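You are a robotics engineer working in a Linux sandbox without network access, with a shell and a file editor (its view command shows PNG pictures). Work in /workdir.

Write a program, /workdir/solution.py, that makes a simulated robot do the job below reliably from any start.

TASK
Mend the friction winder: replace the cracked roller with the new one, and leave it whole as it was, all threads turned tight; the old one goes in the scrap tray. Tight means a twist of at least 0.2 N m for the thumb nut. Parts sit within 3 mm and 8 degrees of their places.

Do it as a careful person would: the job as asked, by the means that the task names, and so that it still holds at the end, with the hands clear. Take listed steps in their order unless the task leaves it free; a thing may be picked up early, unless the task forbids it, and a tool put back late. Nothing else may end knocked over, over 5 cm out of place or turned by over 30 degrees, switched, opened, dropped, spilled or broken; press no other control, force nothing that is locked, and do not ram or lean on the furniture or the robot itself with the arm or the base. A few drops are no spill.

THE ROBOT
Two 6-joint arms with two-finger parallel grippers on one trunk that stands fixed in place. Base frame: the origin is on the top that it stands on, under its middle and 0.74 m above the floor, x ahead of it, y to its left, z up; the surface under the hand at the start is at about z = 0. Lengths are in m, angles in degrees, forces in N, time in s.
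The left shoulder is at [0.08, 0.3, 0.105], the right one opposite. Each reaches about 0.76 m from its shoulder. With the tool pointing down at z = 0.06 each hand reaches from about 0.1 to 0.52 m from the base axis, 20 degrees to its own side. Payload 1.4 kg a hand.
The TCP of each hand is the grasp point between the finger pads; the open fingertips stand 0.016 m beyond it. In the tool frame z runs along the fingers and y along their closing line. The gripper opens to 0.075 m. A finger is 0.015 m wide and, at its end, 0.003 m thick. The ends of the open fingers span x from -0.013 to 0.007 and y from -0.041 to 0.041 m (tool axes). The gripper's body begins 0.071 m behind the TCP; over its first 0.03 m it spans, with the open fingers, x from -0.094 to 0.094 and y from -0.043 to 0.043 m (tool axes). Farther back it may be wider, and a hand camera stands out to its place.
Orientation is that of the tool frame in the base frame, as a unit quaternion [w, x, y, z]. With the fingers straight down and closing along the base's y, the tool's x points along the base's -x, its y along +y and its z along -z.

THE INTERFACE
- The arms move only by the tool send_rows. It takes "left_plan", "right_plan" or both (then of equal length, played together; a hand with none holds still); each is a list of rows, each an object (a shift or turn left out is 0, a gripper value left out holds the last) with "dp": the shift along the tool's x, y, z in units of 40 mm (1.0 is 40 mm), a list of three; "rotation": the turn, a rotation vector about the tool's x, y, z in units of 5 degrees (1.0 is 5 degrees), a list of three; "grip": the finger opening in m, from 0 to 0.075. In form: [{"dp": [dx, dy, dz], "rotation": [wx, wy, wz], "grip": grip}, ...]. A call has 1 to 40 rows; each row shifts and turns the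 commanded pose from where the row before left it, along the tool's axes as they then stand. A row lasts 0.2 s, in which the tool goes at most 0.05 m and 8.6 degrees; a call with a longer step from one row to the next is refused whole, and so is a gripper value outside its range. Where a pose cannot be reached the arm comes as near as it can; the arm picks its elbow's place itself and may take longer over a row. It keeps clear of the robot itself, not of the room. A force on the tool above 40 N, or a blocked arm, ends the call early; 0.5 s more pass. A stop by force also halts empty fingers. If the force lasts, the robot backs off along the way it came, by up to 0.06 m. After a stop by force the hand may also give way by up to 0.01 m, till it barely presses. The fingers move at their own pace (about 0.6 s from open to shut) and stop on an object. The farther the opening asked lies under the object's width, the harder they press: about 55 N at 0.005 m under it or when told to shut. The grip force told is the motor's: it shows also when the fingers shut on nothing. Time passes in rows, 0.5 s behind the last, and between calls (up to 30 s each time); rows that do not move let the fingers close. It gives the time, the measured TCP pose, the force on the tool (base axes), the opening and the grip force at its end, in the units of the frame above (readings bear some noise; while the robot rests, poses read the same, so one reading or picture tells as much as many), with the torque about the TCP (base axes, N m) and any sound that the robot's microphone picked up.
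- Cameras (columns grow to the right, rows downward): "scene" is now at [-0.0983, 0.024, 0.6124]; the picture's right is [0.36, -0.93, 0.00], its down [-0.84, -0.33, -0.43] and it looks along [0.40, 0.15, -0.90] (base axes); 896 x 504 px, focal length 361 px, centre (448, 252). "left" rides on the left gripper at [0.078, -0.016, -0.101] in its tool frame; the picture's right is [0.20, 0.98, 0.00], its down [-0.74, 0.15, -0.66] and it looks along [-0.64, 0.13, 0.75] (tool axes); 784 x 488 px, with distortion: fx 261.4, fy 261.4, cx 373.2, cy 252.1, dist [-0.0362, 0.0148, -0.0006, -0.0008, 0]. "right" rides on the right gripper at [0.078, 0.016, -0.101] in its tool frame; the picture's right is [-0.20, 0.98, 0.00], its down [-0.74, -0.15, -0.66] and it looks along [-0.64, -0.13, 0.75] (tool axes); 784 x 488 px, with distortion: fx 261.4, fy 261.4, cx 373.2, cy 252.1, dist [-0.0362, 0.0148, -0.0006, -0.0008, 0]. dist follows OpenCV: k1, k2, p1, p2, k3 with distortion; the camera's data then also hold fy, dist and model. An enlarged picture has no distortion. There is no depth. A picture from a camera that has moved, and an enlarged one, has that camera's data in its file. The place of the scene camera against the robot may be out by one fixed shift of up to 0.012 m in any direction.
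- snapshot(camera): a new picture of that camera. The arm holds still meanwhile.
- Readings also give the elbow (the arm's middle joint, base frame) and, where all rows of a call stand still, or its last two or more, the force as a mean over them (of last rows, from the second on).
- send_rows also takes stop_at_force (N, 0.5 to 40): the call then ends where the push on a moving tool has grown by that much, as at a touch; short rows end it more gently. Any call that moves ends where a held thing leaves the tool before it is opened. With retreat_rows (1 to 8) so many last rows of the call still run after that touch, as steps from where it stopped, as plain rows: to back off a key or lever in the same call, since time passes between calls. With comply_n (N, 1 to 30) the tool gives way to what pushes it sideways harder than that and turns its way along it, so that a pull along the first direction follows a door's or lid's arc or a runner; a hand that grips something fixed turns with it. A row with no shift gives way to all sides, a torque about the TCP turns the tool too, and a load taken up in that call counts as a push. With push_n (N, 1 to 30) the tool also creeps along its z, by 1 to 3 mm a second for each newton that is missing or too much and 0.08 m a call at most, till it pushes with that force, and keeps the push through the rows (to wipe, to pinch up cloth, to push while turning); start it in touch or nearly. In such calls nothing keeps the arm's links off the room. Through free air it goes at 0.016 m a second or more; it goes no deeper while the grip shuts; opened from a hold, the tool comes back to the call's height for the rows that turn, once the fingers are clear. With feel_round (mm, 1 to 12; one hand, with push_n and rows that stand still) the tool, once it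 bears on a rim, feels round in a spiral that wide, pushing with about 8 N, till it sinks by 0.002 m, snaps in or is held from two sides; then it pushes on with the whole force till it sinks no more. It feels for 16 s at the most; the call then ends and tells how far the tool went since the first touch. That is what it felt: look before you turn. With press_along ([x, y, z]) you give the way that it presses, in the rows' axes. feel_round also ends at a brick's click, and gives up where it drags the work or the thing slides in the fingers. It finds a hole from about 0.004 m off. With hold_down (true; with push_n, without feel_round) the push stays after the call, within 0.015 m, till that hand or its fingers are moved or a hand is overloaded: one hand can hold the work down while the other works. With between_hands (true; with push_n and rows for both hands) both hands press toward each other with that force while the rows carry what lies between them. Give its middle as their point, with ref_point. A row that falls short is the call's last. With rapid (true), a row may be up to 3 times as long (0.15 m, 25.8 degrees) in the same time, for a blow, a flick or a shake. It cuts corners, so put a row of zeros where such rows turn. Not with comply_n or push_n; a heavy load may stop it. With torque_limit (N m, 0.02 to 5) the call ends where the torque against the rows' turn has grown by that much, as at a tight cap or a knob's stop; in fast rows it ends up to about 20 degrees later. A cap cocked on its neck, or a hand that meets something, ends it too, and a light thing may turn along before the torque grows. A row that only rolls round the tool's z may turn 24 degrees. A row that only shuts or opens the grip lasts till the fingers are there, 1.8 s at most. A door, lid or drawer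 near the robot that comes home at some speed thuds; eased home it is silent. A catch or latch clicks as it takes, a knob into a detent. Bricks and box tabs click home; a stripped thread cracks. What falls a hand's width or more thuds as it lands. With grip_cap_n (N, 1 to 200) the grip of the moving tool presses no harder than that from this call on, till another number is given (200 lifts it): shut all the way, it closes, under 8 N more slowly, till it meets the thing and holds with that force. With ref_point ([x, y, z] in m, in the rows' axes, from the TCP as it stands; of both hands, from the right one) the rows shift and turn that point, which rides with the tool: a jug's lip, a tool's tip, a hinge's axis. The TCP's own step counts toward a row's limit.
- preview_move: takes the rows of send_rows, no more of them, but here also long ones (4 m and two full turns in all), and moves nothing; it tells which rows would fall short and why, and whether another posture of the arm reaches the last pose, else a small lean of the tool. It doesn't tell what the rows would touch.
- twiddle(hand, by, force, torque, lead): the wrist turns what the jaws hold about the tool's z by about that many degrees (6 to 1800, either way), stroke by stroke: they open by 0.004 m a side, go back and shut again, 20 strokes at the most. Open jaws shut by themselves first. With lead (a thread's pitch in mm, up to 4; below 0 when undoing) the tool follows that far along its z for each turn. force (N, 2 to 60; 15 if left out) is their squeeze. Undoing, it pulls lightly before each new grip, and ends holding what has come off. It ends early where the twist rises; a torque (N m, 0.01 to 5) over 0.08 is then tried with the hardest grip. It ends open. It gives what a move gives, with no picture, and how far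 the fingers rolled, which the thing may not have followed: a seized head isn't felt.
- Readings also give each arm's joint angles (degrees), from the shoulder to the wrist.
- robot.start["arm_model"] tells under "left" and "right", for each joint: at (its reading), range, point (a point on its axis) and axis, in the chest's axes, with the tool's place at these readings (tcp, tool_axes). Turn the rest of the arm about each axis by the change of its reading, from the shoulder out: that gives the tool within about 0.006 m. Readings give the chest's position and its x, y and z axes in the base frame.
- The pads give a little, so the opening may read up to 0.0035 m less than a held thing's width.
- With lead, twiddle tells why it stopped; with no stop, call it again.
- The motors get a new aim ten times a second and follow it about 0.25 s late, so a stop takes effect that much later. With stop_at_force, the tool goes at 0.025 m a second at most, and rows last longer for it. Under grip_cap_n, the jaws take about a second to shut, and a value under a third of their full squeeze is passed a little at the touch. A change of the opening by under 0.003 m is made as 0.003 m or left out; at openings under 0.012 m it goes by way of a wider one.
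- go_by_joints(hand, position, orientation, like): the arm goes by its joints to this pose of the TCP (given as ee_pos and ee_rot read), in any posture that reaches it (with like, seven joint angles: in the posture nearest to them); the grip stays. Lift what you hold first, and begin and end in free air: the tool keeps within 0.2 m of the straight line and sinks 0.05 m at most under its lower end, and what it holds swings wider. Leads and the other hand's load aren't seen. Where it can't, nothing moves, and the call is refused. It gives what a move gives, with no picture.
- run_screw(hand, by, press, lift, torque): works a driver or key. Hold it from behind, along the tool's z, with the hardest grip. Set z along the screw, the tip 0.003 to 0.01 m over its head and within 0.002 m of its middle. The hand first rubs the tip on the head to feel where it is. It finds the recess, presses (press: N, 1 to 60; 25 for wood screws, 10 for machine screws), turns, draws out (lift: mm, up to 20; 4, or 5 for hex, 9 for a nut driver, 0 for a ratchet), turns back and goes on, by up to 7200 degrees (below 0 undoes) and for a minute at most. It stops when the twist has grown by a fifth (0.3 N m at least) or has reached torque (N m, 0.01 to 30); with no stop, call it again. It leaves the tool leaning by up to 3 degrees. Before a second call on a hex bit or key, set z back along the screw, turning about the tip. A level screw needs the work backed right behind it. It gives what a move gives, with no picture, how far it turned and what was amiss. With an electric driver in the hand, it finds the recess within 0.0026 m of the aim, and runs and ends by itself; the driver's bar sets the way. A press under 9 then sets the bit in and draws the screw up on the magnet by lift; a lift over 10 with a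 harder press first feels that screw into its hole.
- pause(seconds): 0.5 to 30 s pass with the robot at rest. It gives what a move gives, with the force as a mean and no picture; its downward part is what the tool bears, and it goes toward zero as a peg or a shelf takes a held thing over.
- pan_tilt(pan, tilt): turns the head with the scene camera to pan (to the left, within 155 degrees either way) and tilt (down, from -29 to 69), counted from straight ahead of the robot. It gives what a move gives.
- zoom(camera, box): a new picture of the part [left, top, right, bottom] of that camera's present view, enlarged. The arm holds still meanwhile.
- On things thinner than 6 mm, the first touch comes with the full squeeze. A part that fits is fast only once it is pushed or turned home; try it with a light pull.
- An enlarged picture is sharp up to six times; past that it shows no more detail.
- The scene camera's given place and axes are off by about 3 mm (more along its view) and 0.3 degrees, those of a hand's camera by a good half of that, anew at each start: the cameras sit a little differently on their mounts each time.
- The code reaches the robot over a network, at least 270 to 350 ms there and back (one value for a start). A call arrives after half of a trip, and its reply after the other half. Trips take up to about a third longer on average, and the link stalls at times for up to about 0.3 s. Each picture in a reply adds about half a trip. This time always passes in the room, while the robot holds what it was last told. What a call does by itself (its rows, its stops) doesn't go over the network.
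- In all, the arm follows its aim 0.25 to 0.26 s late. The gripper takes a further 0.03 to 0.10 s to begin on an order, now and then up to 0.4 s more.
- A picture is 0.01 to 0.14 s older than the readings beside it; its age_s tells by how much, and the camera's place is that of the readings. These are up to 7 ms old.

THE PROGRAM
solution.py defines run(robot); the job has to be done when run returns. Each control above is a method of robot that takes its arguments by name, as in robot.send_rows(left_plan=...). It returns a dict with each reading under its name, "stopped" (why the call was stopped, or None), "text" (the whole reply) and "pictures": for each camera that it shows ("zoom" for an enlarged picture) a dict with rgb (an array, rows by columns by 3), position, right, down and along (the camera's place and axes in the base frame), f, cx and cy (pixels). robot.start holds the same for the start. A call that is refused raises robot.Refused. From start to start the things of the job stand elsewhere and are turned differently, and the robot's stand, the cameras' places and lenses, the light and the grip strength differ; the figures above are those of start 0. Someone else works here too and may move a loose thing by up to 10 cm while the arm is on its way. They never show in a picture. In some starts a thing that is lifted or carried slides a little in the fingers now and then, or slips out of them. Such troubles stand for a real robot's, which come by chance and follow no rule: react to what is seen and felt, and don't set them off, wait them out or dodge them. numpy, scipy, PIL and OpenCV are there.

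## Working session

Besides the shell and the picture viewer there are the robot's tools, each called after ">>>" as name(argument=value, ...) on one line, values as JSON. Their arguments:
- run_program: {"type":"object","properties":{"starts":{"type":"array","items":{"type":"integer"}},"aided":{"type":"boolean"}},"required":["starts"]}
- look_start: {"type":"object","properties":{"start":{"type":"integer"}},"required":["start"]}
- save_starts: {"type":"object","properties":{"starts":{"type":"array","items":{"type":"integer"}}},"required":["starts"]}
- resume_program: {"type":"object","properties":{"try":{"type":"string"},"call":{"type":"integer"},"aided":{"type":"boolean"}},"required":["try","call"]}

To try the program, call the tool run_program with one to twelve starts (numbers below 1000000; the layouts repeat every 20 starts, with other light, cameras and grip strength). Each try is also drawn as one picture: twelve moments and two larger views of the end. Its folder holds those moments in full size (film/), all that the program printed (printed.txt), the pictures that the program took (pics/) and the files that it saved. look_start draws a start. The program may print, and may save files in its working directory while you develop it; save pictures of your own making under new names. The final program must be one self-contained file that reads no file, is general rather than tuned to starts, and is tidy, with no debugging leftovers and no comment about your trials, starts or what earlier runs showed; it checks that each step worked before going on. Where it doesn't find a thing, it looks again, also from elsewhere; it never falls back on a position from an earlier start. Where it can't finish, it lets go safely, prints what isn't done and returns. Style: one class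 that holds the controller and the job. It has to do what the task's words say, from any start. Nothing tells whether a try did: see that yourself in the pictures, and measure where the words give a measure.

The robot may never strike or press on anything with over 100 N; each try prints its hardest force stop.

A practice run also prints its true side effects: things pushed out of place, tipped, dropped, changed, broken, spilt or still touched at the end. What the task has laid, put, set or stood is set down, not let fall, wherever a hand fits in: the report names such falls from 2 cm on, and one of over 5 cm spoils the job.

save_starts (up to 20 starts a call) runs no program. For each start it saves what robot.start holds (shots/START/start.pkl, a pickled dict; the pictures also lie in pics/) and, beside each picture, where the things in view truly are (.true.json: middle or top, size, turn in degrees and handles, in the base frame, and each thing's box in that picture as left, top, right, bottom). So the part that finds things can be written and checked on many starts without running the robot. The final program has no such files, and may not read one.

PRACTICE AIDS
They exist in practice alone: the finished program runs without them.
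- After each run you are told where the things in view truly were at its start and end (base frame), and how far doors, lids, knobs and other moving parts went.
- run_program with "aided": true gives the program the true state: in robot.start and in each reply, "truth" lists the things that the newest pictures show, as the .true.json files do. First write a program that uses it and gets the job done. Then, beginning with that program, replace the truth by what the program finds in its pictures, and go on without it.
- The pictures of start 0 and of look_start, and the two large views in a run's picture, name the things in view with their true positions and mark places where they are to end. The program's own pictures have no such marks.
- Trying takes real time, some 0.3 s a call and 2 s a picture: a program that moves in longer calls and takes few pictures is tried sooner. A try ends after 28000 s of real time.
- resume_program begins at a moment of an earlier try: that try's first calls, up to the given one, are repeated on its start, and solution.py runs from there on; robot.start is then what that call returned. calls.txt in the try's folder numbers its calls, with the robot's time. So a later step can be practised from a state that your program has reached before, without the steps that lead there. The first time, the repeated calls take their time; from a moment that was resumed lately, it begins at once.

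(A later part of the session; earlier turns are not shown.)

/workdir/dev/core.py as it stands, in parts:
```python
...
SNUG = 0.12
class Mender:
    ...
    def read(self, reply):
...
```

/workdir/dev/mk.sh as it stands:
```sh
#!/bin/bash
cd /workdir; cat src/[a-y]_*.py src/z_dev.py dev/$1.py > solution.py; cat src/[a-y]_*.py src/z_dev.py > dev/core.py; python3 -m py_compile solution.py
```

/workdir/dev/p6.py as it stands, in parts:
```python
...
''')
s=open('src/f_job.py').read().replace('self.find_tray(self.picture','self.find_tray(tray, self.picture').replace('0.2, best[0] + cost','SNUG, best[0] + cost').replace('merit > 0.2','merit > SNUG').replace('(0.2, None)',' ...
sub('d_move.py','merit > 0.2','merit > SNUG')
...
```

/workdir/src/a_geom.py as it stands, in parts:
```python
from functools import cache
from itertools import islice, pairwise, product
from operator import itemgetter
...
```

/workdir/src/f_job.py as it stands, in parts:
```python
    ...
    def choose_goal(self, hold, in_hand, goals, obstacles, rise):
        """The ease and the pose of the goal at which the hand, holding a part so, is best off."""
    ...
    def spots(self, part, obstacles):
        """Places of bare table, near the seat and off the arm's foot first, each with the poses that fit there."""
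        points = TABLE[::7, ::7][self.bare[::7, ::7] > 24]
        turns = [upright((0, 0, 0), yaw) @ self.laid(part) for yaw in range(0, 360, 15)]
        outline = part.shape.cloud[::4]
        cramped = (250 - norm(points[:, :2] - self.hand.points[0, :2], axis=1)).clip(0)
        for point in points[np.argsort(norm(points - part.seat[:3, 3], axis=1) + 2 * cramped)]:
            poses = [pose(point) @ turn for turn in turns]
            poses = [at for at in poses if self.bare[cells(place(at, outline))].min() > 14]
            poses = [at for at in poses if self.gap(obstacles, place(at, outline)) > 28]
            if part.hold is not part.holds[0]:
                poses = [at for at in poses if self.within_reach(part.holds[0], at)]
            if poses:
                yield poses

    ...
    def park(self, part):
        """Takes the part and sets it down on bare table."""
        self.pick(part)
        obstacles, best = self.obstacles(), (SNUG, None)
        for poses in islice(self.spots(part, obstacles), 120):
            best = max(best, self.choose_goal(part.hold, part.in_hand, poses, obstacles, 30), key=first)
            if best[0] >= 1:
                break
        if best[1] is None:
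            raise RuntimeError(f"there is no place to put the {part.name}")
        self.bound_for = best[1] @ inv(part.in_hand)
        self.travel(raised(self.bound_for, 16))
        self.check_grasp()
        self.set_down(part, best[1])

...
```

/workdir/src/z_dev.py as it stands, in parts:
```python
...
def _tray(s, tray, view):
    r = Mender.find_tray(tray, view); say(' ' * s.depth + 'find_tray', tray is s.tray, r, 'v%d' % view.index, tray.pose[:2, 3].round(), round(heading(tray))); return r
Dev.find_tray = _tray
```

```bash
cd /workdir; python3 - <<'E'
import re
p='src/f_job.py'; s=open(p).read()
s=s.replace("cramped = (250 - norm","cramped = (215 - norm")
old='''        for poses in islice(self.spots(part, obstacles), 120):
            best = max(best, self.choose_goal(part.hold, part.in_hand, poses, obstacles, 30), key=first)
            if best[0] >= 1:
                break
'''
new='''        for tried, poses in enumerate(self.spots(part, obstacles), 1):
            best = max(best, self.choose_goal(part.hold, part.in_hand, poses, obstacles, 30), key=first)
            if best[0] > max(SNUG, 1 - tried / 200):
                break
'''
assert old in s; s=s.replace(old,new); open(p,'w').write(s)
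p='src/a_geom.py'; s=open(p).read()
s=s.replace("from itertools import islice, pairwise, product","from itertools import pairwise, product")
doc='''"""Mends the friction winder: takes it apart, swaps its cracked roller for the new one and builds it up again.

Things are found by fitting models of their shapes to the edges in the pictures. The arm's readings are off, so
the hand's camera takes its bearings from the winder again and again. Lengths are in mm, angles in degrees.
"""

'''
if not s.startswith('"""'): s=doc+s
open(p,'w').write(s)
E
grep -n islice src/*.py; dev/mk.sh y6; export OMP_NUM_THREADS=1; timeout 560 python3 dev/o8.py
```

```text
start65 [262. 146.] [-122  -58] r227 h139 e1.0 | [102  27] r330 h115 e1.0 | [ 32 167] r234 h93 e1.0 | [  33 -169] r400 h95 e1.0 | [130 -85] r410 h104 e1.0 | 1/0/0 | 1/0/0 | 1/0/0 | 1/15/-0 | 1/0/0 15s
start66 [266. 147.] [-126  -58] r227 h140 e1.0 | [ 15 165] r220 h109 e1.0 | [ 71 165] r276 h93 e1.0 | [  56 -171] r417 h97 e1.0 | [ 126 -143] r445 h104 e1.0 | 1/0/0 | 1/0/0 | 1/0/0 | 1/15/-0 | 1/0/0 16s
start68 [215. 147.] [120 -74] r357 h144 e1.0 | [107  24] r292 h120 e1.0 | [ 80 164] r234 h97 e1.0 | [  64 -172] r392 h103 e1.0 | [163  66] r329 h113 e1.0 | 1/0/0 | 1/0/0 | 1/0/0 | 1/15/-0 | 1/0/-0 20s
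start69 [230. 132.] [120 -85] r386 h141 e1.0 | [106  27] r310 h116 e1.0 | [ 77 167] r248 h95 e1.0 | [  22 -169] r389 h98 e1.0 | [204 -71] r444 h117 e1.0 | 1/0/0 | 1/0/-0 | 1/0/0 | 1/15/-0 | 1/0/0 18s
start72 [278. 136.] [-124  -47] r232 h143 e1.0 | [ 30 162] r248 h112 e1.0 | [ 86 148] r304 h136 e1.0 | [  29 -160] r408 h97 e1.0 | [ 156 -104] r460 h107 e1.0 | 1/0/0 | 1/0/-0 | 1/0/0 | 1/15/-0 | 1/0/0 15s
start73 [270. 144.] [122 -84] r410 h137 e1.0 | [-102  -28] r213 h110 e1.0 | [ 10 168] r220 h93 e1.0 | [  67 -168] r426 h99 e1.0 | [178 -14] r423 h112 e1.0 | 1/0/0 | 1/0/0 | 1/0/0 | 1/15/-0 | 1/0/0 17s
start77 [265. 132.] [-124  -44] r227 h142 e1.0 | [128 -57] r402 h122 e1.0 | [ 84 251] r302 h135 e1.0 | [  58 -169] r428 h97 e1.0 | [ 156 -127] r466 h110 e0.9 | 1/0/0 | 1/0/-0 | 1/0/0 | 1/15/-0 | 1/0/0 24s
start79 [270. 140.] [-130  -52] r226 h139 e1.0 | [108  31] r343 h113 e1.0 | [ 25 172] r234 h92 e1.0 | [ -60 -164] r357 h95 e1.0 | [136 -67] r413 h106 e1.0 | 1/0/0 | 1/0/-0 | 1/0/0 | 1/15/-0 | 1/0/0 19s
start41 [265. 191.] [127 -75] r379 h138 e1.0 | [99 37] r312 h111 e1.0 | [ 15 177] r230 h90 e1.0 | [ -69 -159] r300 h90 e1.0 | [-125  -89] r213 h97 e1.0 | 1/0/0 | 1/0/0 | 1/0/0 | 1/15/-0 | 1/0/-0 21s
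start42 [280. 135.] [-126  -47] r232 h138 e1.0 | [98 37] r343 h115 e1.0 | [ 29 163] r248 h91 e1.0 | [ -42 -159] r369 h91 e1.0 | [-112 -229] r408 h105 e1.0 | 1/0/0 | 1/0/-0 | 1/0/0 | 1/15/-0 | 1/0/0 19s
start43 [218. 147.] [-120  -60] r215 h137 e1.0 | [104  26] r292 h114 e1.0 | [ 74 166] r234 h93 e1.0 | [  77 -156] r388 h97 e1.0 | [ 133 -128] r404 h108 e1.0 | 1/0/0 | 1/0/-0 | 1/0/0 | 1/15/-0 | 1/0/0 23s
start44 [275. 199.] [-121  -97] r219 h133 e1.0 | [103  43] r323 h101 e1.0 | [  6 169] r230 h87 e1.0 | [  33 -167] r365 h91 e1.0 | [145 -27] r382 h101 e1.0 | 1/0/0 | 1/0/0 | 1/0/0 | 1/15/-0 | 1/0/-0 21s
start45 [264. 131.] [-124  -43] r227 h139 e1.0 | [100  26] r336 h114 e1.0 | [ 30 167] r234 h93 e1.0 | [  29 -169] r411 h95 e1.0 | [127 -86] r418 h103 e1.0 | 1/0/0 | 1/0/0 | 1/0/-0 | 1/15/-0 | 1/0/0 20s
start47 [279. 141.] [-124  -39] r219 h137 e1.0 | [99 31] r343 h113 e1.0 | [ 99 143] r318 h91 e1.0 | [ -82 -151] r339 h93 e1.0 | [142 -25] r404 h99 e1.0 | 1/0/0 | 1/0/0 | 1/0/0 | 1/15/-0 | 1/0/0 22s
start49 [223. 149.] [-125  -61] r216 h136 e1.0 | [99 23] r292 h112 e1.0 | [ 72 163] r234 h91 e1.0 | [  29 -173] r377 h95 e1.0 | [141 -61] r371 h103 e1.0 | 1/0/0 | 1/0/0 | 1/0/-0 | 1/15/-0 | 1/0/0 16s
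start50 [266. 183.] [126 -81] r387 h140 e1.0 | [98 31] r316 h104 e1.0 | [ 14 171] r227 h91 e1.0 | [ -13 -165] r341 h91 e1.0 | [-112  -82] r219 h98 e1.0 | 1/0/0 | 1/0/-0 | 1/0/0 | 1/15/-0 | 1/0/0 17s
start54 [260.  39.] [-120  -48] r320 h136 e1.0 | [104  35] r379 h112 e1.0 | [ 77 161] r293 h91 e1.0 | [ -37 -161] r453 h93 e1.0 | [-105  134] r159 h110 e1.0 | 1/0/0 | 1/0/-0 | 1/0/0 | 1/15/-0 | 1/0/0 15s
start55 [229. 187.] [121 -72] r343 h140 e1.0 | [107  27] r289 h112 e1.0 | [ 65 167] r240 h93 e1.0 | [  79 -155] r365 h96 e1.0 | [163  68] r335 h108 e1.0 | 1/0/0 | 1/0/0 | 1/0/0 | 1/15/-0 | 1/0/0 22s
start56 [226. 140.] [-128  -51] r215 h138 e1.0 | [ 69 158] r234 h146 e1.0 | [ 97 228] r271 h117 e1.0 | [  -2 -164] r363 h94 e1.0 | [  96 -178] r428 h242 e1.0 | 1/0/0 | 1/0/0 | 1/0/-0 | 1/15/-0 | 1/0/0 24s
start58 [210. 135.] [125 -75] r366 h142 e1.0 | [98 37] r279 h109 e1.0 | [ 70 163] r220 h95 e1.0 | [  13 -159] r363 h96 e1.0 | [168  65] r333 h112 e1.0 | 1/0/0 | 1/0/-0 | 1/0/0 | 1/15/-0 | 1/0/0 20s
```

>>> run_program(starts=[74,62,97,76,81,90])

```text
start 74: the program ran to its end; ended at 19 s after 8 calls; force stops 0; side effects: none; picture: runs/031_start74/film.png
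truly, at the start (base frame, m): drive wheel middle [0.27, 0.07, 0.04], turned -90.0 degrees; new roller middle [0.276, 0.262, 0.015], turned -122.0 degrees; bridge bar middle [0.27, 0.04, 0.044], turned -90.0 degrees; thumb nut middle [0.27, 0.142, 0.056], turned -90.0 degrees; thumb nut middle [0.27, -0.062, 0.056], turned -90.0 degrees; winder crank middle [0.27, 0.084, 0.077], turned -90.0 degrees; yarn cone middle [0.27, -0.004, 0.086], turned -90.0 degrees; winder scrap top [0.287, -0.201, 0.004], turned -54.0 degrees; leaflet middle [0.53, 0.242, 0.133], turned -86.0 degrees; spares tray middle [0.276, 0.262, 0.006], turned -122.0 degrees; scrap tray middle [0.287, -0.201, 0.014], turned -54.0 degrees; yellow t-shirt middle [0.428, -0.486, 0.032], its own corners (two of the hem, then the upper outer ends) [[0.349, -0.49, 0.001], [0.421, -0.482, 0.001], [0.477, -0.584, 0.001], [0.373, -0.409, 0.001]], the middle of its top edge [0.512, -0.508, 0.005], 20% lying open; winder base middle [0.27, 0.04, 0.032], turned -90.0 degrees; yarn guide middle [0.787, 0.192, 0.224], slid to -0.0 (shut 0.0, open 0.012)
truly, at the end (base frame, m): drive wheel middle [0.27, 0.07, 0.04], turned -90.0 degrees; new roller middle [0.276, 0.262, 0.015], turned -122.0 degrees; bridge bar middle [0.27, 0.04, 0.044], turned -90.0 degrees; thumb nut middle [0.27, 0.142, 0.056], turned -90.0 degrees; thumb nut middle [0.27, -0.062, 0.056], turned -90.0 degrees; winder crank middle [0.27, 0.084, 0.077], turned -90.0 degrees; yarn cone middle [0.27, -0.004, 0.086], turned -90.0 degrees; winder scrap top [0.287, -0.201, 0.004], turned -54.0 degrees; yellow t-shirt middle [0.428, -0.486, 0.032], its own corners (two of the hem, then the upper outer ends) [[0.349, -0.49, 0.001], [0.421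, -0.482, 0.001], [0.477, -0.584, 0.001], [0.373, -0.409, 0.001]], the middle of its top edge [0.512, -0.508, 0.005], 20% lying open; spares tray middle [0.276, 0.262, 0.006], turned -122.0 degrees; scrap tray middle [0.287, -0.201, 0.014], turned -54.0 degrees
truly, parts that move: yarn guide slides from 0 (shut) to 12 (open) mm: -0 at the start, -0 to -0 on the way, -0 at the end
                                                                       ~~~~~~~^^^^^^
  File "solution.py", line 72, in heading
    return np.degrees(np.arctan2(-matrix[0, 1], matrix[1, 1]))
                                  ~~~~~~^^^^^^
TypeError: 'types.SimpleNamespace' object is not subscriptable

start 62: the program ran to its end; ended at 19 s after 8 calls; force stops 0; side effects: none; picture: runs/031_start62/film.png
truly, at the start (base frame, m): drive wheel middle [0.27, 0.17, 0.04], turned -90.0 degrees; new roller middle [0.236, 0.369, 0.015], turned -116.0 degrees; bridge bar middle [0.27, 0.14, 0.044], turned -90.0 degrees; thumb nut middle [0.27, 0.242, 0.056], turned -90.0 degrees; thumb nut middle [0.27, 0.038, 0.056], turned -90.0 degrees; winder crank middle [0.27, 0.184, 0.077], turned -90.0 degrees; yarn cone middle [0.27, 0.096, 0.086], turned -90.0 degrees; cracked roller middle [0.27, 0.097, 0.025], turned -90.0 degrees; winder scrap top [0.279, -0.128, 0.004], turned -119.0 degrees; yellow t-shirt middle [0.428, -0.386, 0.032], its own corners (two of the hem, then the upper outer ends) [[0.349, -0.39, 0.001], [0.421, -0.382, 0.001], [0.477, -0.484, 0.001], [0.373, -0.309, 0.001]], the middle of its top edge [0.512, -0.408, 0.005], 20% lying open; leaflet middle [0.53, 0.301, 0.133], turned -87.0 degrees; spares tray middle [0.236, 0.369, 0.006], turned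 -116.0 degrees; winder base middle [0.27, 0.14, 0.032], turned -90.0 degrees; scrap tray middle [0.279, -0.128, 0.014], turned -119.0 degrees
truly, at the end (base frame, m): drive wheel middle [0.27, 0.17, 0.04], turned -90.0 degrees; new roller middle [0.236, 0.369, 0.015], turned -116.0 degrees; bridge bar middle [0.27, 0.14, 0.044], turned -90.0 degrees; thumb nut middle [0.27, 0.242, 0.056], turned -90.0 degrees; thumb nut middle [0.27, 0.038, 0.056], turned -90.0 degrees; winder crank middle [0.27, 0.184, 0.077], turned -90.0 degrees; yarn cone middle [0.27, 0.096, 0.086], turned -90.0 degrees; winder scrap top [0.279, -0.128, 0.004], turned -119.0 degrees; spares tray middle [0.236, 0.369, 0.006], turned -116.0 degrees; yellow t-shirt middle [0.428, -0.386, 0.032], its own corners (two of the hem, then the upper outer ends) [[0.349, -0.39, 0.001], [0.421, -0.382, 0.001], [0.477, -0.484, 0.001], [0.373, -0.309, 0.001]], the middle of its top edge [0.512, -0.408, 0.005], 20% lying open
                                                                       ~~~~~~~^^^^^^
  File "solution.py", line 72, in heading
    return np.degrees(np.arctan2(-matrix[0, 1], matrix[1, 1]))
                                  ~~~~~~^^^^^^
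TypeError: 'types.SimpleNamespace' object is not subscriptable

start 97: the program ran to its end; ended at 20 s after 8 calls; force stops 0; side effects: none; picture: runs/031_start97/film.png
truly, at the start (base frame, m): drive wheel middle [0.27, 0.17, 0.04], turned -90.0 degrees; new roller middle [0.268, 0.359, 0.015], turned -70.0 degrees; bridge bar middle [0.27, 0.14, 0.044], turned -90.0 degrees; thumb nut middle [0.27, 0.242, 0.056], turned -90.0 degrees; thumb nut middle [0.27, 0.038, 0.056], turned -90.0 degrees; winder crank middle [0.27, 0.184, 0.077], turned -90.0 degrees; yarn cone middle [0.27, 0.096, 0.086], turned -90.0 degrees; winder scrap top [0.238, -0.109, 0.004], turned -81.0 degrees; yellow t-shirt middle [0.428, -0.386, 0.032], its own corners (two of the hem, then the upper outer ends) [[0.349, -0.39, 0.001], [0.421, -0.382, 0.001], [0.477, -0.484, 0.001], [0.373, -0.309, 0.001]], the middle of its top edge [0.512, -0.408, 0.005], 20% lying open; leaflet middle [0.517, 0.359, 0.133], turned -92.0 degrees; spares tray middle [0.268, 0.359, 0.006], turned -70.0 degrees; winder base middle [0.27, 0.14, 0.032], turned -90.0 degrees; scrap tray middle [0.238, -0.109, 0.014], turned -81.0 degrees; yarn guide middle [0.787, 0.292, 0.224], slid to -0.0 (shut 0.0, open 0.012)
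truly, at the end (base frame, m): drive wheel middle [0.27, 0.17, 0.04], turned -90.0 degrees; new roller middle [0.268, 0.359, 0.015], turned -70.0 degrees; bridge bar middle [0.27, 0.14, 0.044], turned -90.0 degrees; thumb nut middle [0.27, 0.242, 0.056], turned -90.0 degrees; thumb nut middle [0.27, 0.038, 0.056], turned -90.0 degrees; winder crank middle [0.27, 0.184, 0.077], turned -90.0 degrees; yarn cone middle [0.27, 0.096, 0.086], turned -90.0 degrees; winder scrap top [0.238, -0.109, 0.004], turned -81.0 degrees; spares tray middle [0.268, 0.359, 0.006], turned -70.0 degrees; yellow t-shirt middle [0.428, -0.386, 0.032], its own corners (two of the hem, then the upper outer ends) [[0.349, -0.39, 0.001], [0.421, -0.382, 0.001], [0.477, -0.484, 0.001], [0.373, -0.309, 0.001]], the middle of its top edge [0.512, -0.408, 0.005], 20% lying open
truly, parts that move: yarn guide slides from 0 (shut) to 12 (open) mm: -0 at the start, -0 to -0 on the way, -0 at the end
                                                                       ~~~~~~~^^^^^^
  File "solution.py", line 72, in heading
    return np.degrees(np.arctan2(-matrix[0, 1], matrix[1, 1]))
                                  ~~~~~~^^^^^^
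TypeError: 'types.SimpleNamespace' object is not subscriptable

start 76: the program ran to its end; ended at 18 s after 8 calls; force stops 0; side effects: none; picture: runs/031_start76/film.png
truly, at the start (base frame, m): drive wheel middle [0.22, 0.17, 0.04], turned -90.0 degrees; new roller middle [0.186, 0.366, 0.015], turned -95.0 degrees; bridge bar middle [0.22, 0.14, 0.044], turned -90.0 degrees; thumb nut middle [0.22, 0.242, 0.056], turned -90.0 degrees; thumb nut middle [0.22, 0.038, 0.056], turned -90.0 degrees; winder crank middle [0.22, 0.184, 0.077], turned -90.0 degrees; yarn cone middle [0.22, 0.096, 0.086], turned -90.0 degrees; winder scrap top [0.157, -0.132, 0.004], turned -70.0 degrees; yellow t-shirt middle [0.378, -0.386, 0.032], its own corners (two of the hem, then the upper outer ends) [[0.299, -0.39, 0.001], [0.371, -0.382, 0.001], [0.427, -0.484, 0.001], [0.323, -0.309, 0.001]], the middle of its top edge [0.462, -0.408, 0.005], 20% lying open; leaflet middle [0.48, 0.291, 0.133], turned -107.0 degrees; spares tray middle [0.186, 0.366, 0.006], turned -95.0 degrees; winder base middle [0.22, 0.14, 0.032], turned -90.0 degrees; scrap tray middle [0.157, -0.132, 0.014], turned -70.0 degrees; mini skein middle [0.81, -0.3, 0.037], turned -70.0 degrees
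truly, at the end (base frame, m): drive wheel middle [0.22, 0.17, 0.04], turned -90.0 degrees; new roller middle [0.186, 0.366, 0.015], turned -95.0 degrees; bridge bar middle [0.22, 0.14, 0.044], turned -90.0 degrees; thumb nut middle [0.22, 0.242, 0.056], turned -90.0 degrees; thumb nut middle [0.22, 0.038, 0.056], turned -90.0 degrees; winder crank middle [0.22, 0.184, 0.077], turned -90.0 degrees; yarn cone middle [0.22, 0.096, 0.086], turned -90.0 degrees; winder scrap top [0.157, -0.132, 0.004], turned -70.0 degrees; spares tray middle [0.186, 0.366, 0.006], turned -95.0 degrees; yellow t-shirt middle [0.378, -0.386, 0.032], its own corners (two of the hem, then the upper outer ends) [[0.299, -0.39, 0.001], [0.371, -0.382, 0.001], [0.427, -0.484, 0.001], [0.323, -0.309, 0.001]], the middle of its top edge [0.462, -0.408, 0.005], 20% lying open; scrap tray middle [0.157, -0.132, 0.014], turned -70.0 degrees
                                                                       ~~~~~~~^^^^^^
  File "solution.py", line 72, in heading
    return np.degrees(np.arctan2(-matrix[0, 1], matrix[1, 1]))
                                  ~~~~~~^^^^^^
TypeError: 'types.SimpleNamespace' object is not subscriptable

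start 81: the program ran to its end; ended at 20 s after 8 calls; force stops 0; side effects: none; picture: runs/031_start81/film.png
truly, at the start (base frame, m): drive wheel middle [0.27, 0.22, 0.04], turned -90.0 degrees; bridge bar middle [0.27, 0.19, 0.044], turned -90.0 degrees; thumb nut middle [0.27, 0.292, 0.056], turned -90.0 degrees; thumb nut middle [0.27, 0.088, 0.056], turned -90.0 degrees; winder crank middle [0.27, 0.234, 0.077], turned -90.0 degrees; yarn cone middle [0.27, 0.146, 0.086], turned -90.0 degrees; winder scrap top [0.267, -0.075, 0.004], turned -97.0 degrees; yellow t-shirt middle [0.428, -0.336, 0.032], its own corners (two of the hem, then the upper outer ends) [[0.349, -0.34, 0.001], [0.421, -0.332, 0.001], [0.477, -0.434, 0.001], [0.373, -0.259, 0.001]], the middle of its top edge [0.512, -0.358, 0.005], 20% lying open; winder base middle [0.27, 0.19, 0.032], turned -90.0 degrees; leaflet middle [0.536, 0.485, 0.133], turned -93.0 degrees; spares tray middle [0.199, 0.416, 0.006], turned -98.0 degrees; scrap tray middle [0.267, -0.075, 0.014], turned -97.0 degrees
truly, at the end (base frame, m): drive wheel middle [0.27, 0.22, 0.04], turned -90.0 degrees; new roller middle [0.199, 0.416, 0.015], turned -98.0 degrees; bridge bar middle [0.27, 0.19, 0.044], turned -90.0 degrees; thumb nut middle [0.27, 0.292, 0.056], turned -90.0 degrees; thumb nut middle [0.27, 0.088, 0.056], turned -90.0 degrees; winder crank middle [0.27, 0.234, 0.077], turned -90.0 degrees; yarn cone middle [0.27, 0.146, 0.086], turned -90.0 degrees; winder scrap top [0.267, -0.075, 0.004], turned -97.0 degrees; spares tray middle [0.199, 0.416, 0.006], turned -98.0 degrees; yellow t-shirt middle [0.428, -0.336, 0.032], its own corners (two of the hem, then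 the upper outer ends) [[0.349, -0.34, 0.001], [0.421, -0.332, 0.001], [0.477, -0.434, 0.001], [0.373, -0.259, 0.001]], the middle of its top edge [0.512, -0.358, 0.005], 20% lying open; winder base middle [0.27, 0.19, 0.032], turned -90.0 degrees; leaflet middle [0.536, 0.485, 0.133], turned -93.0 degrees
                                                                       ~~~~~~~^^^^^^
  File "solution.py", line 72, in heading
    return np.degrees(np.arctan2(-matrix[0, 1], matrix[1, 1]))
                                  ~~~~~~^^^^^^
TypeError: 'types.SimpleNamespace' object is not subscriptable

start 90: the program ran to its end; ended at 19 s after 8 calls; force stops 0; side effects: none; picture: runs/031_start90/film.png
truly, at the start (base frame, m): drive wheel middle [0.27, 0.22, 0.04], turned -90.0 degrees; bridge bar middle [0.27, 0.19, 0.044], turned -90.0 degrees; thumb nut middle [0.27, 0.292, 0.056], turned -90.0 degrees; thumb nut middle [0.27, 0.088, 0.056], turned -90.0 degrees; winder crank middle [0.27, 0.234, 0.077], turned -90.0 degrees; yarn cone middle [0.27, 0.146, 0.086], turned -90.0 degrees; winder scrap top [0.285, -0.076, 0.004], turned -84.0 degrees; yellow t-shirt middle [0.428, -0.336, 0.032], its own corners (two of the hem, then the upper outer ends) [[0.349, -0.34, 0.001], [0.421, -0.332, 0.001], [0.477, -0.434, 0.001], [0.373, -0.259, 0.001]], the middle of its top edge [0.512, -0.358, 0.005], 20% lying open; leaflet middle [0.553, 0.36, 0.133], turned -85.0 degrees; winder base middle [0.27, 0.19, 0.032], turned -90.0 degrees; spares tray middle [0.216, 0.415, 0.006], turned -112.0 degrees; scrap tray middle [0.285, -0.076, 0.014], turned -84.0 degrees
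truly, at the end (base frame, m): drive wheel middle [0.27, 0.22, 0.04], turned -90.0 degrees; new roller middle [0.216, 0.415, 0.015], turned -112.0 degrees; bridge bar middle [0.27, 0.19, 0.044], turned -90.0 degrees; thumb nut middle [0.27, 0.292, 0.056], turned -90.0 degrees; thumb nut middle [0.27, 0.088, 0.056], turned -90.0 degrees; winder crank middle [0.27, 0.234, 0.077], turned -90.0 degrees; yarn cone middle [0.27, 0.146, 0.086], turned -90.0 degrees; winder scrap top [0.285, -0.076, 0.004], turned -84.0 degrees; spares tray middle [0.216, 0.415, 0.006], turned -112.0 degrees; yellow t-shirt middle [0.428, -0.336, 0.032], its own corners (two of the hem, then the upper outer ends) [[0.349, -0.34, 0.001], [0.421, -0.332, 0.001], [0.477, -0.434, 0.001], [0.373, -0.259, 0.001]], the middle of its top edge [0.512, -0.358, 0.005], 20% lying open; winder base middle [0.27, 0.19, 0.032], turned -90.0 degrees
                                                                       ~~~~~~~^^^^^^
  File "solution.py", line 72, in heading
    return np.degrees(np.arctan2(-matrix[0, 1], matrix[1, 1]))
                                  ~~~~~~^^^^^^
TypeError: 'types.SimpleNamespace' object is not subscriptable
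```

```bash
cd /workdir; tail -12 runs/031_start74/log.txt; sed -i 's/round(heading(tray)))/round(heading(tray.pose)))/' src/z_dev.py; dev/mk.sh y6; grep -n "heading(tray" solution.py; cat src/[a-y]_*.py > /tmp/final.py; python3 dev/lint.py /tmp/final.py
```

```text
             ~^^^^^^^^^^^^
  File "solution.py", line 823, in survey
    if found is not None and self.find_tray(self.tray, view := self.picture("scene")):
                             ~~~~~~~~~~~~~~^^^^^^^^^^^^^^^^^^^^^^^^^^^^^^^^^^^^^^^^^^
  File "solution.py", line 1547, in _tray
    r = Mender.find_tray(tray, view); say(' ' * s.depth + 'find_tray', tray is s.tray, r, 'v%d' % view.index, tray.pose[:2, 3].round(), round(heading(tray))); return r
                                                                                                                                              ~~~~~~~^^^^^^
  File "solution.py", line 72, in heading
    return np.degrees(np.arctan2(-matrix[0, 1], matrix[1, 1]))
                                  ~~~~~~^^^^^^
TypeError: 'types.SimpleNamespace' object is not subscriptable

1547:    r = Mender.find_tray(tray, view); say(' ' * s.depth + 'find_tray', tray is s.tray, r, 'v%d' % view.index, tray.pose[:2, 3].round(), round(heading(tray.pose))); return r
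unknown attrs set() | unused methods {'mend'} | unused attrs set()
unused globals {'run'}
long lines []
```

>>> run_program(starts=[74,76])

```text
start 74: the program ran to its end; ended at 1371 s after 709 calls; force stops 0; side effects: none; picture: runs/032_start74/film.png
truly, at the start (base frame, m): drive wheel middle [0.27, 0.07, 0.04], turned -90.0 degrees; new roller middle [0.276, 0.262, 0.015], turned -122.0 degrees; bridge bar middle [0.27, 0.04, 0.044], turned -90.0 degrees; thumb nut middle [0.27, 0.142, 0.056], turned -90.0 degrees; thumb nut middle [0.27, -0.062, 0.056], turned -90.0 degrees; winder crank middle [0.27, 0.084, 0.077], turned -90.0 degrees; yarn cone middle [0.27, -0.004, 0.086], turned -90.0 degrees; winder scrap top [0.287, -0.201, 0.004], turned -54.0 degrees; leaflet middle [0.53, 0.242, 0.133], turned -86.0 degrees; spares tray middle [0.276, 0.262, 0.006], turned -122.0 degrees; scrap tray middle [0.287, -0.201, 0.014], turned -54.0 degrees; yellow t-shirt middle [0.428, -0.486, 0.032], its own corners (two of the hem, then the upper outer ends) [[0.349, -0.49, 0.001], [0.421, -0.482, 0.001], [0.477, -0.584, 0.001], [0.373, -0.409, 0.001]], the middle of its top edge [0.512, -0.508, 0.005], 20% lying open; winder base middle [0.27, 0.04, 0.032], turned -90.0 degrees; yarn guide middle [0.787, 0.192, 0.224], slid to -0.0 (shut 0.0, open 0.012)
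truly, at the end (base frame, m): drive wheel middle [0.304, 0.07, 0.04], turned -109.0 degrees; new roller middle [0.279, 0.001, 0.025], turned 133.0 degrees; bridge bar middle [0.294, 0.042, 0.044], turned -110.0 degrees; thumb nut middle [0.327, 0.138, 0.056], turned 112.0 degrees; thumb nut middle [0.259, -0.054, 0.056], turned -105.0 degrees; winder crank middle [0.413, 0.081, 0.011], turned -69.0 degrees; yarn cone middle [0.149, -0.005, 0.037], turned -61.0 degrees; cracked roller middle [0.295, -0.22, 0.015], turned -72.0 degrees; winder scrap top [0.287, -0.201, 0.004], turned -54.0 degrees; yellow t-shirt middle [0.428, -0.486, 0.032], its own corners (two of the hem, then the upper outer ends) [[0.349, -0.49, 0.001], [0.421, -0.482, 0.001], [0.477, -0.584, 0.001], [0.373, -0.409, 0.001]], the middle of its top edge [0.512, -0.508, 0.005], 20% lying open; spares tray middle [0.276, 0.262, 0.006], turned -122.0 degrees; scrap tray middle [0.287, -0.201, 0.014], turned -54.0 degrees
truly, parts that move: yarn guide slides from 0 (shut) to 12 (open) mm: -0 at the start, -0 to -0 on the way, -0 at the end
Mishap: the winder isn't where it was.
Mishap: the crank isn't where it was.
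Mishap: the hand can't get at the crank.
Mishap: the hand can't get at the crank.
Mishap: the hand can't get at the crank.
Mishap: the hand can't get at the crank.
Mishap: the hand can't get at the crank.
Mishap: the hand can't get at the crank.
Mishap: the hand can't get at the crank.
Giving up, as the same step failed again and again. Not done: fit the crank, fit the cone

start 76: the program ran to its end; ended at 1428 s after 736 calls; force stops 0; side effects: none; picture: runs/032_start76/film.png
truly, at the start (base frame, m): drive wheel middle [0.22, 0.17, 0.04], turned -90.0 degrees; new roller middle [0.186, 0.366, 0.015], turned -95.0 degrees; bridge bar middle [0.22, 0.14, 0.044], turned -90.0 degrees; thumb nut middle [0.22, 0.242, 0.056], turned -90.0 degrees; thumb nut middle [0.22, 0.038, 0.056], turned -90.0 degrees; winder crank middle [0.22, 0.184, 0.077], turned -90.0 degrees; yarn cone middle [0.22, 0.096, 0.086], turned -90.0 degrees; winder scrap top [0.157, -0.132, 0.004], turned -70.0 degrees; yellow t-shirt middle [0.378, -0.386, 0.032], its own corners (two of the hem, then the upper outer ends) [[0.299, -0.39, 0.001], [0.371, -0.382, 0.001], [0.427, -0.484, 0.001], [0.323, -0.309, 0.001]], the middle of its top edge [0.462, -0.408, 0.005], 20% lying open; leaflet middle [0.48, 0.291, 0.133], turned -107.0 degrees; spares tray middle [0.186, 0.366, 0.006], turned -95.0 degrees; winder base middle [0.22, 0.14, 0.032], turned -90.0 degrees; scrap tray middle [0.157, -0.132, 0.014], turned -70.0 degrees; mini skein middle [0.81, -0.3, 0.037], turned -70.0 degrees
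truly, at the end (base frame, m): drive wheel middle [0.266, 0.169, 0.04], turned -113.0 degrees; new roller middle [0.236, 0.102, 0.025], turned 103.0 degrees; bridge bar middle [0.254, 0.142, 0.044], turned -115.0 degrees; thumb nut middle [0.296, 0.234, 0.056], turned 87.0 degrees; thumb nut middle [0.212, 0.049, 0.056], turned -129.0 degrees; winder crank middle [0.272, 0.182, 0.077], turned -115.0 degrees; yarn cone middle [0.236, 0.102, 0.086], turned -99.0 degrees; cracked roller middle [0.161, -0.137, 0.015], turned -76.0 degrees; winder scrap top [0.157, -0.132, 0.004], turned -70.0 degrees; spares tray middle [0.185, 0.367, 0.006], turned -95.0 degrees; yellow t-shirt middle [0.378, -0.386, 0.032], its own corners (two of the hem, then the upper outer ends) [[0.299, -0.39, 0.001], [0.371, -0.382, 0.001], [0.427, -0.484, 0.001], [0.323, -0.309, 0.001]], the middle of its top edge [0.462, -0.408, 0.005], 20% lying open; scrap tray middle [0.157, -0.132, 0.014], turned -70.0 degrees; leaflet middle [0.48, 0.291, 0.133], turned -107.0 degrees; winder base middle [0.254, 0.141, 0.032], turned -115.0 degrees
Mishap: the winder isn't where it was.
The winder is mended.
```

```bash
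cd /workdir; for r in 032_start74 032_start76; do n=$(grep -n MISHAP runs/$r/log.txt | head -1 | cut -d: -f1); echo == $r $n; sed -n "$((n-42)),$((n+12))p" runs/$r/log.txt | cut -c1-220; done
```

```text
== 032_start74 219
      . 157 t297 n3 [ -0.3 100.9  73.4] y44.3 l0.4 lag [-0.3  0.2  0.3 -0.   0.   0.1] Fz 4 Tz 0.02 w24.4 
      . 158 t298 n1 [ -0.4 100.9  73.4] y44.3 l0.4 lag [ 0.1  0.   0.  -0.   0.  -0. ] Fz 4 Tz 0.08 w24.4 
      . 159 t300 n2 [ -0.5 101.   73.2] y44.2 l0.4 lag [ 0.2 -0.1  0.2 -0.1 -0.   0.1] Fz -1 Tz 0.04 w39.3 
      . 160 t304 n14 [ -0.5 102.8  73.3] y-135.2 l0.1 lag [ 0.5 -1.   0.2  0.  -0.1  0. ] Fz -1 Tz 0.02 w39.3 
  take_bearings True a v29 0.91 n764 [ 1.2 -0.3 -0.3  0.   0.  -0.2] 
      . 162 t305 n1 [ -0.8 101.7  73.1] y-135.5 l0.0 lag [ 0.8  0.2  0.4  0.  -0.   0.3] Fz -1 Tz 0.04 w39.3 
      . 163 t307 n2 [ -0.2 101.6  73.2] y-135.5 l0.0 lag [-0.6  0.1 -0.1 -0.   0.   0. ] Fz -0 Tz -0.03 w24.4 
      . 164 t312 n23 [  0.8 101.8  73.1] y44.5 l0.2 lag [-0.6  0.3  0.6 -0.1 -0.2  0.1] Fz 3 Tz 0.02 w24.4 
  comes_off
      . 165 t314 n3 [  1.  101.7  79.7] y44.6 l0.3 lag [-0.2  0.   2.4 -0.1 -0.  -0.1] Fz -3 Tz 0.02 w24.4 
 draw_off crank-end nut
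      . 166 t315 n2 [  0.9 101.8  82.9] y44.6 l0.1 lag [-0.6  0.2  1.8 -0.  -0.2 -0. ] Fz -2 Tz 0.03 w24.4 
      . 167 t316 n1 [  1.2 101.5  82.8] y44.6 l0.1 lag [-0.3  0.3  0.1 -0.   0.1 -0. ] Fz -0 Tz -0.02 w24.4 
  take_bearings True a v30 0.92 n711 [ 0.7 -0.2  0.6 -0.1  0.2 -0.1] 
 check_grasp  a v31 0.78 n87 [ 0.4 -0.1  0.3 -0.   0.7 -0. ] 
      . 170 t323 n20 [ 73.6 162.7  36.3] y-75.4 l1.3 lag [ 0.1  1.6 -0.8  0.4  0.6 -0.2] Fz 2 Tz 0.00 w24.4 
 check_grasp  a v32 0.79 n86 [ 0.   0.   0.  -0.1  0.1  0. ] 
 set_down crank-end nut
      . 172 t324 n1 [ 73.3 165.1  29.2] y-75.7 l0.6 lag [ 0.4 -0.8 -0.5 -0.3 -0.3  0.1] Fz 2 Tz 0.09 w24.4 
  lower
      . 173 t326 n3 [ 74.3 165.   23.9] y-75.7 l1.0 lag [-0.6 -0.7  1.3  0.1 -0.   0.1] Fz 1 Tz 0.05 w24.4 
      . 174 t327 n2 [ 74.7 164.6  21.6] y-75.7 l1.1 lag [-1.  -0.4 -0.4  0.2  0.2  0.1] Fz 1 Tz 0.03 w24.4 
      . 175 t328 n2 [ 74.4 165.   20.1] y-75.6 l1.2 lag [-0.8 -0.8 -2.9  0.2  0.3 -0. ] Fz 3 Tz 0.02 w24.4 
      . 176 t329 n2 [ 74.4 164.7  19.9] y-75.8 l1.2 lag [-0.8 -0.5 -6.7  0.2  0.3  0.1] Fz 5 Tz 0.00 w24.4 
      . 177 t330 n2 [ 74.3 165.1  20.2] y-75.6 l1.1 lag [ 0.1 -0.4 -0.3 -0.1 -0.1 -0.2] Fz 1 Tz 0.02 w24.4 
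      . 178 t332 n2 [ 74.9 164.6  19.9] y-75.7 l1.3 lag [-0.5  0.1  0.   0.1  0.1 -0.1] Fz 0 Tz -0.03 w39.3 
      . 179 t334 n4 [ 73.9 165.5  41.6] y-75.6 l0.9 lag [ 1.1 -0.8  3.3 -0.3 -0.5 -0.1] Fz -2 Tz 0.01 w39.3 
  locate crank-end nut True s v33 0.69 n106 [-0.4 -0.3  0.5  0.4  0.   0. ] 
CHECKPOINT 04 180
park cone-end nut
 unscrew cone-end nut
  reach_for cone-end nut
      . 181 t340 n21 [   1.9 -101.2   95.5] y-149.8 l0.7 lag [-2.  -0.7 -3.   0.5  0.5 -0.4] Fz 1 Tz 0.00 w39.3 
   take_bearings True a v34 0.92 n891 [ 0.7  0.9 -0.7 -0.2  0.   0.1] 
      . 183 t342 n3 [   0.5 -102.4   79.3] y-150.0 l0.1 lag [-0.5  0.5 -3.8  0.   0.1 -0.1] Fz 1 Tz 0.02 w39.3 
      . 184 t344 n3 [  -0.2 -102.    68.1] y-150.3 l0.2 lag [ 0.2  0.2 -0.7  0.  -0.2  0.1] Fz 1 Tz 0.04 w39.3 
      . 185 t345 n2 [  -0.3 -102.6   66.6] y-150.6 l0.2 lag [0.1 0.6 1.5 0.2 0.2 0.3] Fz -0 Tz 0.04 w24.8 
      . 186 t350 n23 [  -0.5 -102.6   67.1] y28.5 l0.7 lag [ 0.9  1.6 -0.   0.2  0.6  0.8] Fz 4 Tz -0.09 w24.8 
      . 187 t351 n1 [  -1.9 -103.4   66.5] y28.2 l0.8 lag [1.4 0.8 0.6 0.1 0.1 0.4] Fz 2 Tz -0.06 w24.8 
      . 188 t353 n2 [  -2.4 -102.5   63.6] y28.4 l0.7 lag [ 1.9 -0.1  3.5 -0.   0.   0.1] Fz 0 Tz 0.00 w39.9 
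      . 189 t357 n14 [ -8.6 -92.6  62.4] y-143.4 l2.4 lag [ 8.9 -9.2  5.7 -1.3 -2.5 -6.6] Fz 0 Tz 1.12 w43.9 
  take_bearings False a v35 0.07 n687 [-1.   0.6 -0.9 -0.3  0.1  0.7] s v35 0.12 n634 [-1.4 -1.1  0.2 -0.7  1.9  6.5] 
MISHAP the winder isn't where it was
recover
      . 191 t361 n5 [ -6.2 -93.1  87.6] y-142.2 l3.0 lag [ 0.  0.  0. -0. -0. -0.] Fz 0 Tz -0.04 w38.3 ['stopped in row 4 (left hand): the held thing left the tool; the commanded pose is now the measured one']
      . 192 t367 n28 [ -0.2  59.7 170.1] y-35.8 l5.0 lag [ 0.4  0.3 -0.1  0.1 -0.2  0.3] Fz 0 Tz -0.05 w50.2 
 take_bearings False a v36 0.12 n1372 [-0.1 -0.2 -0.4  0.  -0.1  0.1] s v36 0.16 n1298 [-10.6   7.   -8.   -0.6  -2.6   3.5] 
 find_winder  s v38 0.56 n1366 [-0.3  2.6 -0.4  0.   0.  -0.3] s v38 0.85 n1386 [ 0.2 -2.7 -0.2  0.1 -0.1 -0.2] 
park cone-end nut
 unscrew cone-end nut
  reach_for cone-end nut
      . 196 t379 n28 [   1.1 -100.5   95.7] y-130.1 l0.6 lag [-1.5 -0.9 -2.7  0.3  0.5 -0.6] Fz 2 Tz -0.02 w39.3 
   take_bearings True a v39 0.93 n617 [-0.9 -0.   0.3 -0.1  0.4  0.3] 
   locate cone-end nut True s v40 0.75 n106 [ 0.5 -0.2  0.3  0.2  0.1  0. ] 
      . 199 t382 n3 [   0.9 -102.3   77.6] y-130.6 l0.4 lag [-0.1  0.5 -1.3 -0.2  0.1 -0.1] Fz 1 Tz -0.03 w39.3 
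== 032_start76 215
      . 153 t291 n3 [ -1.2 101.5  75.2] y74.1 l0.7 lag [ 1.5 -0.2  8.6 -0.  -0.6 -0.3] Fz -10 Tz 0.10 w24.3 
      . 154 t293 n3 [  0.1 101.2  75.1] y73.8 l0.4 lag [-0.   0.1 -0.2  0.  -0.3 -0.1] Fz 0 Tz 0.02 w24.3 
      . 155 t294 n1 [ -0.  101.   75.1] y73.8 l0.6 lag [ 0.1  0.1  0.  -0.  -0.2 -0. ] Fz 1 Tz 0.01 w24.3 
      . 156 t295 n2 [ -0.4 101.6  75.3] y73.9 l0.6 lag [ 0.5 -0.3 -0.2  0.1 -0.2 -0.1] Fz 0 Tz 0.03 w39.3 
      . 157 t299 n14 [  1.2 103.   73.6] y-105.3 l0.2 lag [-1.  -1.1 -0.1  0.2 -0.2 -0.1] Fz 1 Tz 0.02 w39.3 
  take_bearings True a v29 0.87 n689 [ 0.1 -0.3  0.3  0.  -0.  -0.1] 
      . 159 t301 n1 [ -0.7 101.2  73.5] y-105.3 l0.1 lag [ 0.6  0.6 -0.1 -0.1 -0.1  0. ] Fz 1 Tz -0.02 w39.3 
      . 160 t302 n2 [  0.1 101.1  73.8] y-105.5 l0.1 lag [-0.8  0.1 -0.2  0.   0.2  0.2] Fz 0 Tz -0.01 w24.3 
      . 161 t308 n23 [  0.1 102.   75.1] y73.8 l0.5 lag [-0.2  0.6 -0.7  0.4  0.3  0.6] Fz -1 Tz -0.01 w24.3 
  comes_off
      . 162 t309 n3 [ -1.5 102.8  82.2] y73.9 l0.3 lag [ 1.6 -0.8  1.8 -0.1 -0.4  0. ] Fz -1 Tz 0.05 w24.3 
 draw_off crank-end nut
      . 163 t310 n1 [ -1.6 102.9  82.2] y73.7 l0.4 lag [ 0.1  0.   0.   0.2 -0.   0.2] Fz -0 Tz 0.03 w24.3 
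  take_bearings True a v30 0.97 n520 [ 1.3 -0.4 -1.4  0.4  0.1 -0.4] 
 check_grasp  a v31 0.79 n84 [-0.1 -0.1 -0.8 -0.1  0.2 -0. ] 
      . 166 t316 n13 [ 93.8 228.3  36.9] y74.0 l0.7 lag [ 1.6  0.1 -1.8 -0.6  0.1  0.3] Fz 2 Tz 0.02 w24.3 
 check_grasp  a v32 0.76 n85 [ 0.2 -0.  -0.2 -0.   0.6 -0. ] 
 set_down crank-end nut
      . 168 t318 n2 [ 95.6 229.6  28.3] y74.3 l0.7 lag [-0.2 -1.1 -0.5 -0.1 -0.1 -0.1] Fz 0 Tz 0.02 w24.3 
  lower
      . 169 t319 n3 [ 95.6 228.9  23.6] y74.4 l0.3 lag [-0.3 -0.3  0.6  0.3 -0.2 -0.2] Fz -0 Tz 0.02 w24.3 
      . 170 t320 n2 [ 95.4 229.   20.1] y74.4 l0.3 lag [-0.1 -0.4  0.1  0.3 -0.2 -0.2] Fz 0 Tz 0.04 w24.3 
      . 171 t322 n2 [ 95.9 229.3  18.5] y74.4 l0.3 lag [-0.6 -0.7 -2.2  0.4 -0.1 -0.2] Fz 3 Tz -0.03 w24.3 
      . 172 t323 n2 [ 95.9 229.2  18.5] y74.3 l0.3 lag [-0.7 -0.6 -6.2  0.4 -0.1 -0.1] Fz 6 Tz 0.03 w24.3 
      . 173 t324 n2 [ 95.8 229.3  18.6] y74.4 l0.3 lag [ 0.1 -0.1 -0.1 -0.   0.  -0.1] Fz 1 Tz -0.02 w24.3 
      . 174 t326 n2 [ 95.4 229.1  17.1] y74.3 l0.3 lag [ 0.6  0.1  1.2  0.2 -0.4 -0. ] Fz 0 Tz 0.00 w39.3 
      . 175 t327 n3 [ 93.6 228.   39.2] y74.4 l1.1 lag [ 1.8  1.1  4.6  0.3 -0.8 -0.2] Fz -1 Tz -0.02 w39.3 
  locate crank-end nut True s v33 0.77 n106 [-0.6 -0.4  0.1  0.1 -0.7  0.1] 
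CHECKPOINT 04 176
park cone-end nut
 unscrew cone-end nut
  reach_for cone-end nut
      . 178 t345 n52 [   1.6 -101.6   97.6] y-150.3 l1.0 lag [-1.7 -0.3 -4.9  0.4  0.9  0.1] Fz 2 Tz 0.03 w39.3 
   take_bearings True a v34 0.87 n846 [2.8 1.7 2.6 0.4 0.4 0.1] 
      . 180 t347 n3 [   0.3 -101.2   75.3] y-149.9 l0.3 lag [-0.2 -0.6  0.1 -0.3 -0.1 -0.4] Fz 1 Tz 0.04 w39.3 
      . 181 t348 n2 [  -0.6 -101.5   67.3] y-150.4 l0.2 lag [ 0.6 -0.3  0.1 -0.2 -0.1  0.1] Fz 0 Tz 0.01 w39.3 
      . 182 t350 n2 [   0.3 -103.    67. ] y-150.4 l0.3 lag [-0.9  1.5  0.5  0.4  0.2  0. ] Fz 0 Tz -0.05 w24.9 
      . 183 t355 n23 [   0.3 -104.    67.7] y29.2 l0.7 lag [-0.7  3.4  0.1  0.8  0.5  0.4] Fz 3 Tz -0.07 w24.9 
      . 184 t356 n1 [  -0.7 -104.7   67.7] y29.0 l0.8 lag [ 0.9  0.7  0.   0.1 -0.1  0.2] Fz 1 Tz 0.04 w24.9 
      . 185 t357 n2 [  -0.7 -103.7   66.2] y29.2 l0.5 lag [ 1.  -0.3  1.4 -0.1 -0.1 -0. ] Fz 1 Tz -0.01 w39.7 
      . 186 t361 n14 [ -3.4 -97.7  65.5] y-148.9 l1.8 lag [ 3.8 -4.1  2.2 -0.3 -1.7 -1.5] Fz -0 Tz 0.07 w37.2 
  take_bearings False a v35 0.05 n689 [-0.5  1.1  0.1 -0.  -0.2 -0.2] s v35 0.08 n588 [ 5.9  2.2 -3.7 -1.5 -0.9  6.6] 
MISHAP the winder isn't where it was
recover
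      . 188 t364 n5 [ -2.7 -96.7 108.2] y-149.2 l1.9 lag [-0.6 -1.   2.3 -0.5 -0.   0.3] Fz -2 Tz 0.02 w40.3 
      . 189 t371 n29 [  0.7  57.1 173.3] y-21.5 l10.4 lag [-0.6  2.8 -3.1  0.5  0.3  0.1] Fz 0 Tz -0.03 w50.3 
 take_bearings False a v36 0.07 n1352 [-1.2  0.2 -2.1 -0.1  0.6 -0.1] s v36 0.09 n1354 [-11.8   5.2   0.2  -1.6  -1.7   1.2] 
 find_winder  s v38 0.25 n1230 [ -1.7  -1.1 -16.   -0.4  -0.1  -0.2] s v38 0.26 n1269 [  6.8   5.  -24.2   0.4   0.2  -0.1] 
 get_oriented
      . 193 t377 n2 [  0.3  58.5 217.2] y-21.7 l19.9 lag [ 0.6 -1.4  0.9 -0.3 -0.5 -0.2] Fz 2 Tz -0.08 w50.3 
      . 194 t383 n25 [-106.4  391.7  169.3] y74.8 l5.4 lag [ 0.3 -0.6  0.9 -0.1  1.  -0.1] Fz -2 Tz 0.01 w50.3 
  survey
   find_winder  s v40 0.66 n1466 [-1.1  2.8 -3.1 -0.4  0.4  0.5] s v40 0.91 n1478 [ 1.1 -2.8 -3.1  0.5 -0.3  0.6] s v40 0.55 n1465 [ -2.1 -39.1  -5.    0.1   0.4   0.4] s v40 0.57 n1475 [ 0.1 37.1 -0.9 -0.  -0.2  0.3] s 
   find_tray True True v41 [ 174. -131.] 19
      . 199 t396 n23 [-21.8 110.9 167.6] y-13.0 l4.2 lag [ 0.7 -0.2  2.2  0.2 -0.9 -0.2] Fz -1 Tz -0.02 w50.3 
```

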